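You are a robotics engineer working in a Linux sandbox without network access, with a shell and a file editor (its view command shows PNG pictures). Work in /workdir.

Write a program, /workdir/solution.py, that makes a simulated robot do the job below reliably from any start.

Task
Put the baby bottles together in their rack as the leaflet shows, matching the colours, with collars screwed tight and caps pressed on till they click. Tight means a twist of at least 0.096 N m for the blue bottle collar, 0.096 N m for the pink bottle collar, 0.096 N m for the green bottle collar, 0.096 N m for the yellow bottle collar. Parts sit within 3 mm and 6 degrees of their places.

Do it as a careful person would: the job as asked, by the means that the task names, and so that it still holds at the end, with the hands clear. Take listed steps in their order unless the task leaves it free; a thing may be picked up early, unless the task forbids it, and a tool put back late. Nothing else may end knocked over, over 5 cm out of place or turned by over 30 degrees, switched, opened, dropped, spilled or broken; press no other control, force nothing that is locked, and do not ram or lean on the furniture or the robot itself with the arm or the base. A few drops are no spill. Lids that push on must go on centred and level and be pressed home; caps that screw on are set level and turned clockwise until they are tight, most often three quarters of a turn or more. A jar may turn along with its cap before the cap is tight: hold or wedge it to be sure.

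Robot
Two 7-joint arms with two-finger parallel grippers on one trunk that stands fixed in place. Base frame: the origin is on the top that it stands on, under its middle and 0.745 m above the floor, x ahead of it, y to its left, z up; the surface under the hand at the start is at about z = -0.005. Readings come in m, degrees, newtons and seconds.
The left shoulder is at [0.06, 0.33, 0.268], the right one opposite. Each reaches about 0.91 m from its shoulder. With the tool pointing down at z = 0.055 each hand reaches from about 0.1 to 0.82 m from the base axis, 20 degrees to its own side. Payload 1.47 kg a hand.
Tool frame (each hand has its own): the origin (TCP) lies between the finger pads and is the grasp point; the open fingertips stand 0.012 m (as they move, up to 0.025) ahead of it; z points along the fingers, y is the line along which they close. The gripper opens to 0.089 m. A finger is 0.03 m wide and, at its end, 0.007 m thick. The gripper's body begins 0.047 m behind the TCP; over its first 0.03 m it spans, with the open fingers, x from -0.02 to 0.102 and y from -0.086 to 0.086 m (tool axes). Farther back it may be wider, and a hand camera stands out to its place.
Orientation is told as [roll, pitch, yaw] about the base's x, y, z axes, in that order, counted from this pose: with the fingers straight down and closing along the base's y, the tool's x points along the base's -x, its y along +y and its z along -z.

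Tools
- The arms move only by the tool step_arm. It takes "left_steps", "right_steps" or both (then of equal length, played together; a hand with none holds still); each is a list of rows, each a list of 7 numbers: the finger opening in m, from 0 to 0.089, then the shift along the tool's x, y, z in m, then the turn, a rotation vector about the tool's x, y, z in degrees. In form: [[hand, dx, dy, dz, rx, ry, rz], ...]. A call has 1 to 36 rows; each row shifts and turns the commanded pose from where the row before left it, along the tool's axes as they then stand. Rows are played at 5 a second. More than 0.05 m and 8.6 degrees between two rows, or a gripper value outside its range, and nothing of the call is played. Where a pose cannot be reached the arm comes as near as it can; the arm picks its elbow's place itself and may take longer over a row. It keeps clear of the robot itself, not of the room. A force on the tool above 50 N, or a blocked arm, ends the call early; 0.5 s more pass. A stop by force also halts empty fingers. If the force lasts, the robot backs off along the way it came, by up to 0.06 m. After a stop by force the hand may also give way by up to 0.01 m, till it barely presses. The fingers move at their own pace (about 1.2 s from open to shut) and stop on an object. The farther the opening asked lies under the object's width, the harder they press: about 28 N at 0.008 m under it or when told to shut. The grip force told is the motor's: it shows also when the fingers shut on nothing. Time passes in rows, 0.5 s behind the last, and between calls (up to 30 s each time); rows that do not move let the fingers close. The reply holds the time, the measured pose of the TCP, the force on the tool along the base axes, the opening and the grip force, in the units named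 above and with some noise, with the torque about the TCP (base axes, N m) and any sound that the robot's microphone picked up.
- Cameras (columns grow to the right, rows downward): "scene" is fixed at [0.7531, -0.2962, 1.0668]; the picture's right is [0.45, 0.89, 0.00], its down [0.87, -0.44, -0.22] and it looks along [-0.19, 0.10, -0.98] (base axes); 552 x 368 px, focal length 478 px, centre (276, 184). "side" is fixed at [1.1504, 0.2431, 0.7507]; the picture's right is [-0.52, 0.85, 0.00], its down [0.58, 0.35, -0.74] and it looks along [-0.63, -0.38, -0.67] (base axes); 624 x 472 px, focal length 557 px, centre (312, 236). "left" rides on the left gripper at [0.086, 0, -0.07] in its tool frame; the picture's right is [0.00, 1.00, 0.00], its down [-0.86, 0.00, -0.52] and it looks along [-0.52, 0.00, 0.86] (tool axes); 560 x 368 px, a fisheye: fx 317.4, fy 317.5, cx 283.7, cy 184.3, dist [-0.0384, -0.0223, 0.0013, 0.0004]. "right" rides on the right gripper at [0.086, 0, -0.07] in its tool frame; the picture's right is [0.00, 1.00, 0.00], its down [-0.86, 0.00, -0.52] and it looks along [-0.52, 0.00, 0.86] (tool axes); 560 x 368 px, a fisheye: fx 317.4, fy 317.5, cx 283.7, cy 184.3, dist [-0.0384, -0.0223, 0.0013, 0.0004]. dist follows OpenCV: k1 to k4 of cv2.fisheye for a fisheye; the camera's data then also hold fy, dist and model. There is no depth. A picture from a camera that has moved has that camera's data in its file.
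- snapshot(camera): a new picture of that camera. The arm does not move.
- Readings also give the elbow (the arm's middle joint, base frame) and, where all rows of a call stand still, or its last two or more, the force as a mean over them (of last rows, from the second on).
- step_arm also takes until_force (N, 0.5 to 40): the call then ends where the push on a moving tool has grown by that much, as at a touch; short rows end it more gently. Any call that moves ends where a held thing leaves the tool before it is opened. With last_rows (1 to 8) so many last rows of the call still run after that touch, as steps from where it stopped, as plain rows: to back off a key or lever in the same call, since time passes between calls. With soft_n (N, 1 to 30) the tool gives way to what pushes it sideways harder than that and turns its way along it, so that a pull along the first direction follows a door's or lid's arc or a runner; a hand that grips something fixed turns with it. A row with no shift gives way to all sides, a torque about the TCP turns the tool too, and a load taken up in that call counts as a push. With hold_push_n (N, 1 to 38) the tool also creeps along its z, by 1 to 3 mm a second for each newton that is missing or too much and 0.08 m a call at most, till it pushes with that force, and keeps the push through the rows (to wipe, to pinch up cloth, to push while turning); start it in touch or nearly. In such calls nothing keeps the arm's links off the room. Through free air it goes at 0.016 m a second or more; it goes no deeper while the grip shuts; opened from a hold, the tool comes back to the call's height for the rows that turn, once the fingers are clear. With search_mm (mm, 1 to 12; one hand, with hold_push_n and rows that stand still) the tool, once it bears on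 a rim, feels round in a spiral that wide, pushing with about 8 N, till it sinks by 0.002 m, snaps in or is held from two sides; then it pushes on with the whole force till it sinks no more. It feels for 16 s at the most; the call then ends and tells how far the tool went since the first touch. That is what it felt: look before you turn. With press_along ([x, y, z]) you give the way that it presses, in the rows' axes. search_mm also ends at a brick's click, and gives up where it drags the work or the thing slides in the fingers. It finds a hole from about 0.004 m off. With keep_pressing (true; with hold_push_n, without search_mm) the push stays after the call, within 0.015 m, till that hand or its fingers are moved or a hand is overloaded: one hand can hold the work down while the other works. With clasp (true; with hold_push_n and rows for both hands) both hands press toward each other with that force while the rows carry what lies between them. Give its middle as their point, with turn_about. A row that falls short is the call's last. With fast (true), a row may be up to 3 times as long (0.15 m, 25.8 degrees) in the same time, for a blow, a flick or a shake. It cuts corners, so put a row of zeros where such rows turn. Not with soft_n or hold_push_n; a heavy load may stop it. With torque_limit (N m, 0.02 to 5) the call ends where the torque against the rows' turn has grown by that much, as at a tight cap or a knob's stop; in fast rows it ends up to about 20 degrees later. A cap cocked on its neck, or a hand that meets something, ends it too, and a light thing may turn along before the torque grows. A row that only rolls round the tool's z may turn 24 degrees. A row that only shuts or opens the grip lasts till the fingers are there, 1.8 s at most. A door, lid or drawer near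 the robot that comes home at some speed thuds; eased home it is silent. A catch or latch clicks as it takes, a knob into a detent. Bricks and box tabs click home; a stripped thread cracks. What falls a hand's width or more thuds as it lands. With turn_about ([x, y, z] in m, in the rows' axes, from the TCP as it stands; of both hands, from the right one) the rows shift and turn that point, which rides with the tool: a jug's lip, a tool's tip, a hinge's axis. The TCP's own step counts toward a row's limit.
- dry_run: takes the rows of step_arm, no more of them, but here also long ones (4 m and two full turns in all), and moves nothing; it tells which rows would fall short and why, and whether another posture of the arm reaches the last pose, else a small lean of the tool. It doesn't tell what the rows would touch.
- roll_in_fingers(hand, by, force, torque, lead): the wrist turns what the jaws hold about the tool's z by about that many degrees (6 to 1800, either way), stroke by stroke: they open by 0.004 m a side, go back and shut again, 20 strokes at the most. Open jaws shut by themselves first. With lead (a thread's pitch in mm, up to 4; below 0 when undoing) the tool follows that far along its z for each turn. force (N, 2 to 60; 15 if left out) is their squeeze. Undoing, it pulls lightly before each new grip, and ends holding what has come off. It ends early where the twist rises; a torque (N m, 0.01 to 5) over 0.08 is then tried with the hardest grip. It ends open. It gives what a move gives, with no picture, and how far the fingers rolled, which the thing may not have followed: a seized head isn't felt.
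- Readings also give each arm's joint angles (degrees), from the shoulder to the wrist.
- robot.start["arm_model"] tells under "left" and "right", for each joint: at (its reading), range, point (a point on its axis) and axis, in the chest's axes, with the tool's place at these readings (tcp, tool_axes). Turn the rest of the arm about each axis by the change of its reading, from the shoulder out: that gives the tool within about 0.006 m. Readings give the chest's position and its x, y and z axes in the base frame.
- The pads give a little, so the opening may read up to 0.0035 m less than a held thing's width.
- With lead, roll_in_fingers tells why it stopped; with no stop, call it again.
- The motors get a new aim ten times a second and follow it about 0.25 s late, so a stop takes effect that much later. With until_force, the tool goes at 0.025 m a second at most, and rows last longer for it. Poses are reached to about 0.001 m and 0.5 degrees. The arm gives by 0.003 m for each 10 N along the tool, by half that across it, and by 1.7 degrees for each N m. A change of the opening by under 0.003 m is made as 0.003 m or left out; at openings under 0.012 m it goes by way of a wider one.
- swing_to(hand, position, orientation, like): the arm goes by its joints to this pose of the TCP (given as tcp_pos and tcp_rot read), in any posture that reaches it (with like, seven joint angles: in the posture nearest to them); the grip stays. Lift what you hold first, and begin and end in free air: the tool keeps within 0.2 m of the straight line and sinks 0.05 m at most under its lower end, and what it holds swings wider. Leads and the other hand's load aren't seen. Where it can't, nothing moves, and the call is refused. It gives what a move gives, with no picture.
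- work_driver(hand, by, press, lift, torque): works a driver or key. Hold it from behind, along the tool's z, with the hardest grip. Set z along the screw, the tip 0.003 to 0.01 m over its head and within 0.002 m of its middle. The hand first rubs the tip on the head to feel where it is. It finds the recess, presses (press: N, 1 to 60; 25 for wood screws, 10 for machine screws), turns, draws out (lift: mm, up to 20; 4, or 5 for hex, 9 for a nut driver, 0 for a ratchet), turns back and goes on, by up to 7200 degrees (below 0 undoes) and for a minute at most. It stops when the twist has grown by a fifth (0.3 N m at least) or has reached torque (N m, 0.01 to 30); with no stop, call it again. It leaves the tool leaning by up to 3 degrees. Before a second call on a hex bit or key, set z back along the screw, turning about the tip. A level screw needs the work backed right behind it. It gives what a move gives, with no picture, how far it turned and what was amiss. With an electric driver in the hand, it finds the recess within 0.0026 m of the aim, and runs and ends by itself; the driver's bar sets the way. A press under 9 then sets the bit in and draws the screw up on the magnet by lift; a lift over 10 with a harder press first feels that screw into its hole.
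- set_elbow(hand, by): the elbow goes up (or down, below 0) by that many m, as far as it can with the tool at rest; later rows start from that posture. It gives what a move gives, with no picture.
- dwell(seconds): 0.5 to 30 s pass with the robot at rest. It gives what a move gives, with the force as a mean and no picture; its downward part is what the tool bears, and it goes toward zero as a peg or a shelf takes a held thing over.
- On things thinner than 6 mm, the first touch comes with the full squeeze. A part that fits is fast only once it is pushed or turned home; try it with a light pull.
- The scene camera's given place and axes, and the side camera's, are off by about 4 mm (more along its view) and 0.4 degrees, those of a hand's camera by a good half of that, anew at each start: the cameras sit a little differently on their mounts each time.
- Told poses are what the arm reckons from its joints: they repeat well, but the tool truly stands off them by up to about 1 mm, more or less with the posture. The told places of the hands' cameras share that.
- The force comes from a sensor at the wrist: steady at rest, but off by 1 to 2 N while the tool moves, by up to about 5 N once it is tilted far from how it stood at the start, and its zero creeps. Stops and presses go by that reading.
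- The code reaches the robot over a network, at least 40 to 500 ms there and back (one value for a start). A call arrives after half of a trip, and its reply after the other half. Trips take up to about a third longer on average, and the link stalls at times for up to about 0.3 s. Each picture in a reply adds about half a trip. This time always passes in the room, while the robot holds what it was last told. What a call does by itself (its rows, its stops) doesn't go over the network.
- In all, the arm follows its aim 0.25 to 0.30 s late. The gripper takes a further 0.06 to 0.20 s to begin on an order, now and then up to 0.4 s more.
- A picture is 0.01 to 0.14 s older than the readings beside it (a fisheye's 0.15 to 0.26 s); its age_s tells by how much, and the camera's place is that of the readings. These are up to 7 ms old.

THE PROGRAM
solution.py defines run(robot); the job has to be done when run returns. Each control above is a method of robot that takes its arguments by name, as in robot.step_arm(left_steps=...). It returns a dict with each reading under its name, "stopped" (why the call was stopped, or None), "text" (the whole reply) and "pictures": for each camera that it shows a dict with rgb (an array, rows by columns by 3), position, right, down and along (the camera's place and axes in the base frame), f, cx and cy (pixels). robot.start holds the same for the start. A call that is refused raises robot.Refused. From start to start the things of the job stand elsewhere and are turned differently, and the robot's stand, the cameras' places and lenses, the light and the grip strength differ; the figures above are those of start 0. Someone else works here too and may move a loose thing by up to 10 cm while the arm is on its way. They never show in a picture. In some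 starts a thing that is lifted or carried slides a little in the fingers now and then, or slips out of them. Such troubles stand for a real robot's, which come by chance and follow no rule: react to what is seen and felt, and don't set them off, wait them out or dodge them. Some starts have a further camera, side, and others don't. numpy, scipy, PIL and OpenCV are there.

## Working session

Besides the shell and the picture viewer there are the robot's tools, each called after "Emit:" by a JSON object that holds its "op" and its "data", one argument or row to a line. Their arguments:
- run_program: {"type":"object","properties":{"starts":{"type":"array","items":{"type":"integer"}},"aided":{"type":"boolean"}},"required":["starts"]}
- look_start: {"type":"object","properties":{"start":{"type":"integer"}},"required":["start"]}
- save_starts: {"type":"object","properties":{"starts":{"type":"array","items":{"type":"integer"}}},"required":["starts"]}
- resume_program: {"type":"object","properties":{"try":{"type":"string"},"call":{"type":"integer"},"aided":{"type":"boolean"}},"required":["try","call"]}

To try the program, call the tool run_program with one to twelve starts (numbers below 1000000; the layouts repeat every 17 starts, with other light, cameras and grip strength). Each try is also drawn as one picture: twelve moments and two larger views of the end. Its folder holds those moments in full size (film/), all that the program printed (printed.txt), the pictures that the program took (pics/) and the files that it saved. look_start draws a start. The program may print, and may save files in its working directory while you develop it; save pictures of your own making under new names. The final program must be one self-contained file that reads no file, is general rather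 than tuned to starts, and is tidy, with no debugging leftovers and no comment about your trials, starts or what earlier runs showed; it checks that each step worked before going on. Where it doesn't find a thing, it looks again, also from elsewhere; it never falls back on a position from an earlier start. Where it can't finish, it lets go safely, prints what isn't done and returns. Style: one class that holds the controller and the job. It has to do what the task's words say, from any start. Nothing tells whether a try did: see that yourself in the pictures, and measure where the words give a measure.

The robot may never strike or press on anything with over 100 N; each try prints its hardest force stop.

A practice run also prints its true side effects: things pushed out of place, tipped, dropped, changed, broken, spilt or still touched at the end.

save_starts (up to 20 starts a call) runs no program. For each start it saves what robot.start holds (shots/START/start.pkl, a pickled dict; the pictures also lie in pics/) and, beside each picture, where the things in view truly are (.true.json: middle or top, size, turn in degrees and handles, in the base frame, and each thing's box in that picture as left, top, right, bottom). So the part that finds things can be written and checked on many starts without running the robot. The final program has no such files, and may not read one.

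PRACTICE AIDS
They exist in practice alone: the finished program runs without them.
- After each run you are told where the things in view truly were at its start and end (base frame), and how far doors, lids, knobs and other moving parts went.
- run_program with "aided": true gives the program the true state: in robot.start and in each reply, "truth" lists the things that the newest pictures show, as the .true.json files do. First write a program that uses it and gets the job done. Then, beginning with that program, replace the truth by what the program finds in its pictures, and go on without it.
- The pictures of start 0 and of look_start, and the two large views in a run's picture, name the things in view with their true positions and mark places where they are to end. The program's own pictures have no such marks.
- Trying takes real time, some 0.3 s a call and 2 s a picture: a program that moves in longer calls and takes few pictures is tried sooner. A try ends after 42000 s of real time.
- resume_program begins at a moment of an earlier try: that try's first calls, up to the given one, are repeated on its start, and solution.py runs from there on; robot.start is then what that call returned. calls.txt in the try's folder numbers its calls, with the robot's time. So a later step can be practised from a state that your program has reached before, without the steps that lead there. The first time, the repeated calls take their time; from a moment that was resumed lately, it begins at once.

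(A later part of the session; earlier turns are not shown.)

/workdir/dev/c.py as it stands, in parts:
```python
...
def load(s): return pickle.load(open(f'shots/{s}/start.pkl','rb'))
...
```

View /workdir/dev/z.png

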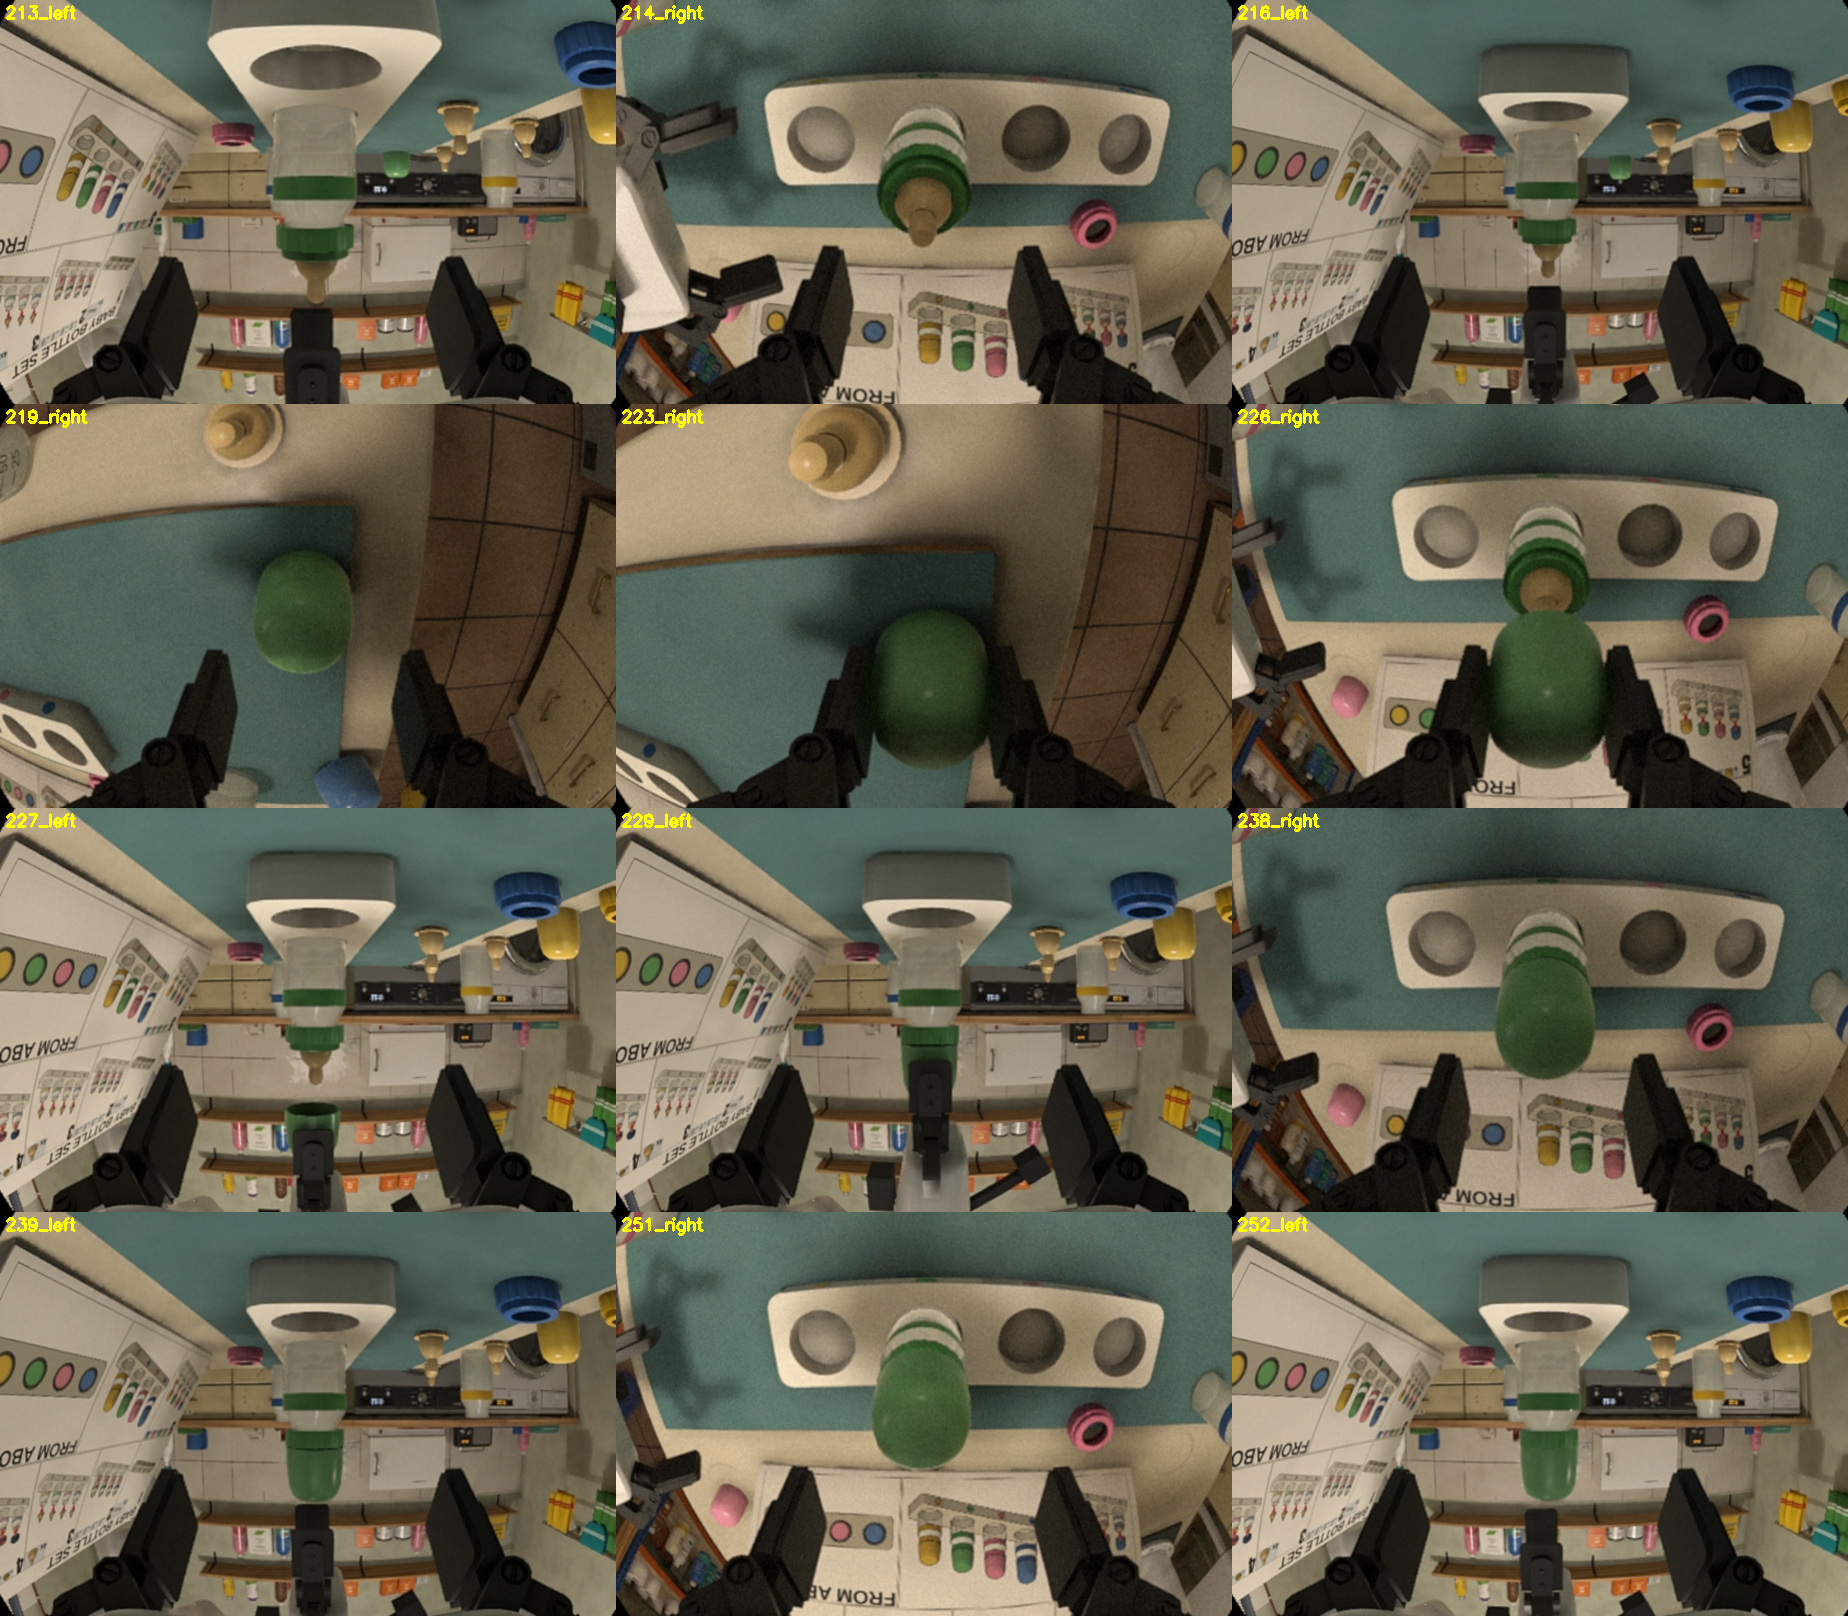

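```bash
cd /workdir; ls; ls dev runs shots; cat dev/lib0.py; cat dev/cam0.py; cat dev/b.py; cat dev/mont.py
```

```text
dev
pics
runs
shots
solution.py
start0
dev:
a.py
b.py
c.py
cam0.py
d.py
lib0.py
m_scene0.png
m_scene1.png
m_side0.png
m_side1.png
mont.py
z.png
z2.png

runs:
002_start4
003_start0
004_start0
005_start0
006_start0
007_start0
008_start0
009_start0
010_start0
011_start0
012_start0

shots:
0
1
10
11
12
13
14
15
16
2
3
4
5
6
7
8
9
import numpy as np, cv2, time, pickle, os
from scipy.spatial.transform import Rotation as Rot
R0=np.diag([-1.,1,-1])
def Rz(a): return Rot.from_euler('z',a,degrees=True).as_matrix()
def Ry(a): return Rot.from_euler('y',a,degrees=True).as_matrix()
def Rx(a): return Rot.from_euler('x',a,degrees=True).as_matrix()
def down(yaw,pitch=0): return Rz(yaw)@R0@Ry(pitch)
class B:
    def __init__(s,robot):
        s.r=robot; s.last=robot.start; s.model=robot.start.get('arm_model'); s.w={h:(0.089 if s.last[h+'_gripper_force']<5 else max(0,s.last[h+'_width']-0.008)) for h in ('left','right')}; s.shots=[]; s.cmd={}; s.T=robot.start.get('truth')
    def pose(s,h):
        return np.array(s.last[h+'_tcp_pos']),Rot.from_euler('xyz',s.last[h+'_tcp_rot'],degrees=True).as_matrix()@R0
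    def show(s,h,tag=''):
        L=s.last
        extra=[l for l in L['text'].split('\n') if not l.startswith(('left_','right_','chest','time','stops so','stopped in','left joints a','right joints a'))]
        print(tag,'t',L['time'],h,L[h+'_tcp_pos'],L[h+'_tcp_rot'],'F',L[h+'_contact_force'],'T',L[h+'_torque'],'w',L[h+'_width'],L[h+'_gripper_force'],L[h+'_joint angles'],L['stopped'],extra)
    def rows(s,h,rows,tag='',**k):
        s.last=s.r.step_arm(**{h+'_steps':[[float(x) for x in r] for r in rows]},**k); s.show(h,tag); return s.last
    def go(s,h,p,R=None,step=0.04,tag='go',**k):
        p0,Ra=s.cmd.get(h) or s.pose(h); p=np.array(p,float); R=Ra if R is None else R
        rv=Rot.from_matrix(Ra.T@R).as_rotvec(degrees=True)
        n=int(max(1,np.ceil(np.linalg.norm(p-p0)/step),np.ceil(np.linalg.norm(rv)/8.4)))
        rows=[];Rc=Ra
        for i in range(n):
            rows.append([s.w[h],*(Rc.T@(p-p0)/n),*(rv/n)]); Rc=Rc@Rot.from_rotvec(rv/n,degrees=True).as_matrix()
        for i in range(0,n,36):
            s.rows(h,rows[i:i+36],tag+str(np.round(p,4)),**k)
            if s.last['stopped']: break
        s.cmd[h]=None if s.last['stopped'] or 'hold_push_n' in k else (p,R)
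        return s.last
    def grip(s,h,w):
        s.w[h]=w; return s.rows(h,[[w,0,0,0,0,0,0]],'grip')
    def snap(s,c,tag=''):
        r=s.r.snapshot(camera=c); p=dict(r['pictures'][c]); p['cam']=c;p['tag']=tag
        p['read']={k:v for k,v in s.last.items() if k not in('pictures','text')}
        s.shots.append(p); s.T=p['truth']=r.get('truth'); return p
    def things(s):
        T=s.T
        return T['things'] if isinstance(T,dict) else T
    def find(s,name,near=None):
        L=[t for t in s.things() if t['name']==name]
        if near is not None: L.sort(key=lambda t:np.linalg.norm(np.array(t['centre'][:2])-near[:2]))
        return L[0] if L else None
    def save(s,n='shots.pkl'): pickle.dump(s.shots,open(n,'wb'))
    def fk(s,h,q):
        m=s.model[h]; R=np.eye(3); t=np.zeros(3); P=[];A=[]
        for i in range(7):
            a=np.array(m['axis'][i]);a/=np.linalg.norm(a);p=np.array(m['point'][i])
            P.append(R@p+t);A.append(R@a)
            Q=Rot.from_rotvec(a*np.radians(q[i]-m['at'][i])).as_matrix()
            t=t+R@(p-Q@p);R=R@Q
        ch=np.array(s.last['chest position'])
        return R@np.array(m['tcp'])+t+ch,R@np.array(m['tool_axes']).T,np.array(P)+ch,np.array(A)
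    def ik(s,h,p,R):
        sg=-1 if h=='left' else 1
        az=np.degrees(np.arctan2(p[1]+sg*0.33,p[0]-0.06))
        q=np.array([sg*az,10,0,100,0,70,0.])
        for it in range(60):
            x,Q,P,A=s.fk(h,q); e=np.r_[p-x,0.3*Rot.from_matrix(R@Q.T).as_rotvec()]
            J=np.vstack([np.cross(A,x-P).T,0.3*A.T]);J[:,2]=0
            d=J.T@np.linalg.solve(J@J.T+1e-4*np.eye(6),e); d*=min(1,0.4/abs(d).max()) if abs(d).max()>0 else 1
            q+=np.degrees(d)
        return q
    def swing(s,h,p,R):
        p=np.array(p,float);q=s.ik(h,p,R)
        s.last=s.r.swing_to(hand=h,position=p.tolist(),orientation=Rot.from_matrix(R@R0).as_euler('xyz',degrees=True).tolist(),like=q.tolist()); s.show(h,'swing'+str(np.round(q))); s.cmd[h]=(p,R)

Z=lambda p,z:np.array([p[0],p[1],z])
def tr(b,n,near=None):
    t=b.find(n,near); print('TRUTH',t and (n,t['centre'],t['yaw'],t['tilt'],t['foot_top_z'],{k:v for k,v in t.items() if k not in('name','centre','yaw','tilt','foot_top_z','size')}))
import numpy as np, cv2, pickle
from scipy.spatial.transform import Rotation as Rot
from scipy.optimize import least_squares
from scipy.ndimage import map_coordinates
class Cam:
    def __init__(s,p,fix=np.zeros(6)):
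        s.d=p; R=np.array([p['right'],p['down'],p['along']]).T; u,_,v=np.linalg.svd(R); s.R0=u@v; s.p0=np.array(p['position']); s.set(fix)
        s.f=np.array([p['f'],p.get('fy',p['f'])]); s.c=np.array([p['cx'],p['cy']]); s.k=p.get('dist'); s.rgb=p['rgb']
    def set(s,fix):
        s.p=s.p0+s.R0@fix[:3]; s.R=s.R0@Rot.from_rotvec(fix[3:6]).as_matrix(); return s
    def proj(s,X):
        q=(np.asarray(X)-s.p)@s.R
        if s.k is None: return q[...,:2]/q[...,2:]*s.f+s.c
        r=np.hypot(q[...,0],q[...,1]); t=np.arctan2(r,q[...,2]); t2=t*t;k=s.k
        td=t*(1+t2*(k[0]+t2*(k[1]+t2*(k[2]+t2*k[3]))))
        return q[...,:2]*(td/np.maximum(r,1e-12))[...,None]*s.f+s.c
    def ray(s,uv):
        m=(np.asarray(uv,float)-s.c)/s.f
        if s.k is None: d=np.concatenate([m,np.ones(m.shape[:-1]+(1,))],-1)
        else:
            td=np.linalg.norm(m,axis=-1);t=td.copy();k=s.k
            for _ in range(15):
                t2=t*t;t=td/(1+t2*(k[0]+t2*(k[1]+t2*(k[2]+t2*k[3]))))
            d=np.concatenate([m*(np.sin(t)/np.maximum(td,1e-12))[...,None],np.cos(t)[...,None]],-1)
        d=d@s.R.T; return d/np.linalg.norm(d,axis=-1,keepdims=True)
    def onz(s,uv,z):
        d=s.ray(uv); return s.p+d*((z-s.p[2])/d[...,2:])
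def edges(cam,X,T,rng,sign=0):
    u=cam.proj(X); t=cam.proj(X+1e-4*T)-u; n=np.stack([t[:,1],-t[:,0]],1); n/=np.linalg.norm(n,axis=1,keepdims=True)
    o=np.arange(-rng-1,rng+1.01,0.25); P=(u[:,None]+o[None,:,None]*n[:,None]).astype(np.float32)
    im=cv2.GaussianBlur(cam.rgb.astype(np.float32),(0,0),0.6)
    S=cv2.remap(im,P[...,0],P[...,1],cv2.INTER_CUBIC)
    g=np.linalg.norm(S[:,6:]-S[:,:-6],axis=2); k=g.argmax(1)
    ok=(u[:,0]>5)&(u[:,0]<im.shape[1]-5)&(u[:,1]>5)&(u[:,1]<im.shape[0]-5)&(g.max(1)>12)&(S.sum(2).min(1)>90)
    return u+o[3:-3][k][:,None]*n,n,ok
import pickle, numpy as np, cv2, json,glob
def truth(s):
    T={}
    for f in glob.glob(f'shots/{s}/pics/*.true.json'):
        for t in json.load(open(f))['things']:
            T[(t['name'],tuple(t['centre']))]=t
    return sorted(T.values(),key=lambda t:(t['name'].split()[-1],t['name']))
if __name__=='__main__':
  for s in range(17):
    print('---',s)
    for t in truth(s):
        print(f"{t['name']:22s}",t['centre'],t['size'],t['yaw'],t['tilt'],t['foot_top_z'],{k:v for k,v in t.items() if k not in ('name','centre','size','yaw','tilt','foot_top_z','box')} or '')
import sys,glob,cv2,numpy as np,os
def mont(ims,cols=3,sc=1.0,out='dev/z.png',labels=None):
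    h,w=ims[0].shape[:2]; L=[]
    for i,im in enumerate(ims):
        im=cv2.resize(im,(int(w*sc),int(h*sc)),interpolation=cv2.INTER_CUBIC if sc>1 else cv2.INTER_AREA)
        if labels: cv2.putText(im,str(labels[i]),(5,18),0,0.55,(0,255,255),2)
        L.append(im)
    while len(L)%cols: L.append(L[0]*0)
    cv2.imwrite(out,np.vstack([np.hstack(L[i:i+cols]) for i in range(0,len(L),cols)]))
if __name__=='__main__':
    cols=int(sys.argv[1]);sc=float(sys.argv[2]);fs=sys.argv[3:]
    mont([cv2.imread(f) for f in fs],cols,sc,labels=[os.path.basename(f)[:-4] for f in fs])
```

```bash
cd /workdir; cat dev/d.py; cat shots/0/pics/*scene*.true.json | head -60
```

```text
import sys; sys.path.insert(0,'dev')
from cam0 import *
from mont import mont
S=pickle.load(open('runs/004_start0/shots.pkl','rb'))
C=[Cam(p) for p in S if p['cam']=='left'][:11]
c=C[1]
a=c.onz(np.array([[(1145-952)/.85,60/.85],[(1333-952)/.85,97/.85]]),0.032);print(a,np.linalg.norm(a[0]-a[1])/3)
d=a[0]-a[1]
x=np.r_[a.mean(0),np.arctan2(d[1],d[0]),np.linalg.norm(d)/3,0.026,np.zeros(6)]
th=np.linspace(0,2*np.pi,40,endpoint=False)
ring=np.stack([np.cos(th),np.sin(th),0*th],1);T=np.tile(np.stack([-np.sin(th),np.cos(th),0*th],1),(4,1))
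def model(x):
    u=np.array([np.cos(x[3]),np.sin(x[3]),0])
    return np.concatenate([x[:3]+u*x[4]*(i-1.5)+x[5]*ring for i in range(4)])
for rng in (10,8,6,4,3,2,2,2):
    E=[edges(c.set(x[6:]),model(x),T,rng) for c in C]
    def res(x):
        X=model(x)
        return np.concatenate([(((c.set(x[6:]).proj(X)-e)*n).sum(1))[ok] for c,(e,n,ok) in zip(C,E)]+[x[6:9]/0.002,x[9:]/0.004])
    r=least_squares(res,x,loss='cauchy',f_scale=rng/5,x_scale=1e-3);x=r.x;print(np.round(x,4),np.median(abs(r.fun)),len(r.fun))
ims=[]
for c in C:
    im=cv2.resize(c.rgb[:,:,::-1],None,fx=2,fy=2,interpolation=cv2.INTER_CUBIC)
    for u in c.set(x[6:]).proj(model(x)): cv2.circle(im,(int(round(u[0]*2+.5)),int(round(u[1]*2+.5))),1,(0,0,255),-1)
    ims.append(im)
mont([ims[i] for i in (1,3,5,9)],2,0.85)
{"time_s": 0.0, "things": [{"name": "blue baby bottle", "centre": [0.398, -0.36, 0.054], "size": [0.05, 0.05, 0.099], "yaw": -20.0, "tilt": 0, "foot_top_z": [0.004, 0.103], "box": [162, 145, 191, 176]}, {"name": "bottle teat", "centre": [0.649, -0.471, 0.016], "size": [0.036, 0.035, 0.042], "yaw": -109.0, "tilt": 0, "foot_top_z": [-0.005, 0.037], "box": [174, 280, 190, 296]}, {"name": "pink baby bottle", "centre": [0.729, 0.12, 0.054], "size": [0.05, 0.05, 0.099], "yaw": 67.0, "tilt": 0, "foot_top_z": [0.004, 0.103], "box": [424, 180, 459, 209]}, {"name": "bottle teat", "centre": [0.624, -0.151, 0.025], "size": [0.036, 0.035, 0.042], "yaw": -141.0, "tilt": 0, "foot_top_z": [0.004, 0.046], "box": [299, 203, 315, 219]}, {"name": "green baby bottle", "centre": [0.61, 0.101, 0.054], "size": [0.05, 0.05, 0.099], "yaw": 37.0, "tilt": 0, "foot_top_z": [0.004, 0.103], "box": [390, 136, 421, 167]}, {"name": "bottle teat", "centre": [0.634, -0.075, 0.025], "size": [0.036, 0.035, 0.042], "yaw": -163.0, "tilt":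 0, "foot_top_z": [0.004, 0.046], "box": [331, 192, 347, 208]}, {"name": "yellow baby bottle", "centre": [0.707, -0.321, 0.045], "size": [0.05, 0.05, 0.099], "yaw": -22.0, "tilt": 0, "foot_top_z": [-0.005, 0.094], "box": [242, 267, 267, 292]}, {"name": "bottle teat", "centre": [0.718, -0.241, 0.016], "size": [0.036, 0.035, 0.042], "yaw": 175.0, "tilt": 0, "foot_top_z": [-0.005, 0.037], "box": [283, 260, 299, 276]}, {"name": "blue bottle collar", "centre": [0.679, -0.008, 0.014], "size": [0.047, 0.047, 0.019], "yaw": 168.0, "tilt": 0, "foot_top_z": [0.004, 0.023], "box": [364, 193, 386, 215]}, {"name": "blue bottle cap", "centre": [0.391, -0.465, 0.023], "size": [0.046, 0.046, 0.042], "yaw": -25.0, "tilt": 22, "foot_top_z": [-0.006, 0.053], "box": [123, 171, 149, 193]}, {"name": "pink bottle collar", "centre": [0.398, -0.201, 0.014], "size": [0.047, 0.047, 0.019], "yaw": -152.0, "tilt": 0, "foot_top_z": [0.004, 0.023], "box": [232, 124, 253, 145]}, {"name": "pink bottle cap", "centre": [0.389, 0.225, 0.016], "size": [0.046, 0.046, 0.042], "yaw": 108.0, "tilt": 0, "foot_top_z": [-0.005, 0.037], "box": [388, 44, 410, 67]}, {"name": "green bottle collar", "centre": [0.573, -0.246, 0.014], "size": [0.047, 0.047, 0.019], "yaw": -99.0, "tilt": 0, "foot_top_z": [0.004, 0.023], "box": [248, 199, 269, 221]}, {"name": "green bottle cap", "centre": [0.563, -0.476, 0.025], "size": [0.046, 0.046, 0.042], "yaw": -19.0, "tilt": 0, "foot_top_z": [0.004, 0.046], "box": [150, 242, 174, 264]}, {"name": "yellow bottle collar", "centre": [0.781, -0.02, 0.005], "size": [0.047, 0.047, 0.019], "yaw": -142.0, "tilt": 0, "foot_top_z": [-0.005, 0.014], "box": [381, 237, 403, 258]}, {"name": "yellow bottle cap", "centre": [0.749, -0.102, 0.016], "size": [0.046, 0.046, 0.042], "yaw": 97.0, "tilt": 0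, "foot_top_z": [-0.005, 0.037], "box": [342, 241, 365, 262]}]}
```

View /workdir/start0/pics/000_scene.png

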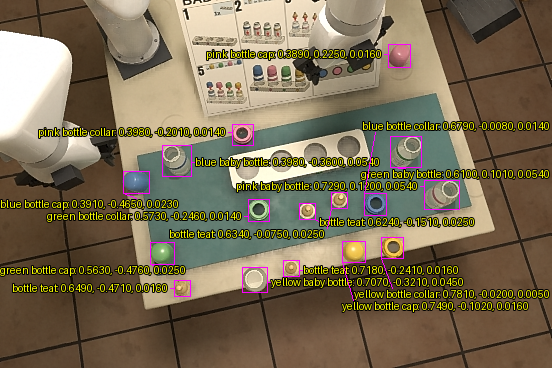

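```bash
cd /workdir; python3 -c "
import pickle
for r in ('004','005','006','012'):
    S=pickle.load(open(f'runs/{r}_start0/shots.pkl','rb'))
    print(r,len(S))
    for i,p in enumerate(S):
        h=p['cam']
        print('  ',i,h,p['tag'],p['read'].get(h+'_tcp_pos'),p['read'].get(h+'_tcp_rot'),p['read'].get(h+'_width'))
print(S[0].keys())
"; ls runs/004_start0/pics | head -40; python3 dev/mont.py 3 1.0 $(ls runs/012_start0/pics/*.png | head -12)
```

```text
004 18
   0 left  [0.5, -0.0, 0.2497] [0.1, 0.1, 90.1] 0.0887
   1 left  [0.5003, -0.0499, 0.2501] [0.0, -0.1, 175.0] 0.0887
   2 right  [0.4327, -0.4099, 0.2499] [0.0, 0.0, -53.7] 0.0887
   3 right  [0.4321, -0.4067, 0.2531] [0.2, -0.6, -60.9] 0.0887
   4 side  None None None
   5 scene  None None None
   6 left  [0.678, -0.0074, 0.132] [-0.1, -0.3, 170.0] 0.0887
   7 left  [0.6793, -0.008, 0.074] [0.0, 0.0, 170.0] 0.0887
   8 left  [0.6798, -0.0075, 0.114] [-0.4, 0.1, 100.1] 0.0887
   9 left  [0.6333, -0.0745, 0.1453] [0.1, 0.0, 169.7] 0.0887
   10 left  [0.6346, -0.0749, 0.0838] [0.1, 0.0, 170.1] 0.0887
   11 left  [0.6345, -0.0753, 0.1263] [-0.1, 0.0, 100.2] 0.0887
   12 left  [0.61, 0.1007, 0.21] [0.0, -0.1, 169.8] 0.0887
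   13 left  [0.6098, 0.1006, 0.1511] [-0.5, 0.0, 170.3] 0.0887
   14 left  [0.6103, 0.1018, 0.1898] [-0.1, 0.2, 99.7] 0.0887
   15 left  [0.3895, 0.2252, 0.1373] [0.1, -0.2, 170.0] 0.0896
   16 left  [0.3894, 0.2251, 0.076] [0.2, -0.3, 170.1] 0.0896
   17 left  [0.3873, 0.2249, 0.1142] [-0.6, 0.1, 99.8] 0.0887
005 16
   0 left  [0.6128, 0.0999, 0.1096] [0.1, 0.6, 164.9] 0.0396
   1 left  [0.5203, -0.076, 0.14] [0.0, 0.0, 164.9] 0.036
   2 right  [0.4773, -0.2304, 0.17] [0.6, -40.2, 74.8] 0.0887
   3 right  [0.4773, -0.2304, 0.17] [0.6, -40.2, 74.8] 0.0887
   4 left  [0.5182, -0.0751, 0.1599] [0.1, 0.1, 164.8] 0.0599
   5 left  [0.6341, -0.0744, 0.0362] [0.1, 0.1, 164.9] 0.0196
   6 left  [0.5193, -0.0752, 0.16] [0.1, 0.1, 164.9] 0.0196
   7 right  [0.4773, -0.2304, 0.17] [0.6, -40.2, 74.8] 0.0887
   8 right  [0.4773, -0.2304, 0.17] [0.6, -40.2, 74.8] 0.0887
   9 left  [0.5191, -0.0759, 0.1987] [0.1, 0.1, 164.8] 0.0497
   10 right  [0.4773, -0.2304, 0.17] [0.6, -40.2, 74.8] 0.0887
   11 right  [0.5724, -0.2462, 0.0303] [0.1, -0.2, 164.8] 0.0468
   12 left  [0.5583, 0.079, 0.1695] [-0.3, -39.8, -104.6] 0.0497
   13 right  [0.5189, -0.0757, 0.19] [-0.1, 0.0, 165.0] 0.0468
   14 left  [0.5583, 0.0789, 0.1695] [-0.3, -39.8, -104.6] 0.0497
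   15 right  [0.5181, -0.0762, 0.0995] [0.0, 0.0, 165.0] 0.0468
006 17
   0 left  [0.6097, 0.1013, 0.0847] [0.1, -0.2, 165.1] 0.0497
   1 left  [0.5185, -0.0761, 0.1294] [-0.1, -0.1, 165.0] 0.0497
   2 right  [0.4807, -0.221, 0.1702] [-0.1, -45.2, 75.2] 0.0887
   3 right  [0.4808, -0.2208, 0.1702] [-0.1, -45.2, 75.2] 0.0887
   4 left  [0.5181, -0.0758, 0.1606] [-0.1, 0.0, 165.0] 0.0596
   5 right  [0.4807, -0.2208, 0.1702] [-0.1, -45.2, 75.2] 0.0887
   6 left  [0.6343, -0.0757, 0.0296] [-0.1, 0.0, 165.0] 0.032
   7 left  [0.5184, -0.0752, 0.1598] [-0.2, 0.2, 165.1] 0.032
   8 right  [0.4808, -0.2208, 0.1702] [-0.1, -45.2, 75.2] 0.0887
   9 right  [0.4808, -0.2208, 0.1702] [-0.1, -45.2, 75.2] 0.0887
   10 left  [0.5177, -0.0751, 0.199] [0.0, 0.0, 165.0] 0.05
   11 right  [0.4808, -0.2208, 0.1702] [-0.1, -45.2, 75.2] 0.0887
   12 right  [0.5731, -0.2461, 0.0301] [-0.1, -0.1, 165.1] 0.0468
   13 left  [0.5618, 0.0898, 0.1695] [0.0, -44.9, -105.0] 0.05
   14 right  [0.5183, -0.0759, 0.1906] [0.0, 0.0, 165.1] 0.0468
   15 left  [0.5619, 0.0899, 0.1695] [0.0, -44.9, -105.0] 0.05
   16 right  [0.5185, -0.0754, 0.135] [-0.1, 0.0, 165.1] 0.0468
012 12
   0 left  [0.5484, 0.0246, 0.1201] [0.0, -59.8, -105.2] 0.0887
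   1 right  [0.5208, -0.0753, 0.1842] [-0.2, -0.4, 164.7] 0.0605
   2 left  [0.5661, 0.092, 0.1195] [0.1, -59.8, -105.3] 0.0887
   3 right  [0.5586, -0.4791, 0.0831] [0.1, -0.7, 164.7] 0.0605
   4 right  [0.5632, -0.4757, 0.0368] [0.1, -0.7, 164.7] 0.0428
   5 right  [0.5221, -0.0723, 0.1998] [-0.1, -0.5, 164.6] 0.0428
   6 left  [0.5662, 0.0923, 0.1206] [0.2, -59.7, -105.3] 0.0887
   7 left  [0.5662, 0.0923, 0.1205] [0.2, -59.8, -105.3] 0.0887
   8 right  [0.5212, -0.0722, 0.1899] [0.0, -0.7, 164.6] 0.0596
   9 left  [0.5662, 0.0923, 0.1205] [0.2, -59.8, -105.3] 0.0887
   10 right  [0.5175, -0.0751, 0.1936] [-0.2, -0.7, 164.5] 0.0805
   11 left  [0.5662, 0.0923, 0.1205] [0.2, -59.8, -105.3] 0.0887
dict_keys(['position', 'right', 'down', 'along', 'f', 'cx', 'cy', 'fy', 'dist', 'model', 'age_s', 'rgb', 'cam', 'tag', 'read', 'truth'])
000_left.json
000_left.png
000_right.json
000_right.png
000_scene.json
000_scene.png
000_side.json
000_side.png
001_left.json
001_left.png
004_left.json
004_left.png
007_left.json
007_left.png
009_right.json
009_right.png
011_right.json
011_right.png
012_side.json
012_side.png
013_scene.json
013_scene.png
016_left.json
016_left.png
018_left.json
018_left.png
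021_left.json
021_left.png
026_left.json
026_left.png
028_left.json
028_left.png
030_left.json
030_left.png
035_left.json
035_left.png
038_left.json
038_left.png
040_left.json
040_left.png
```

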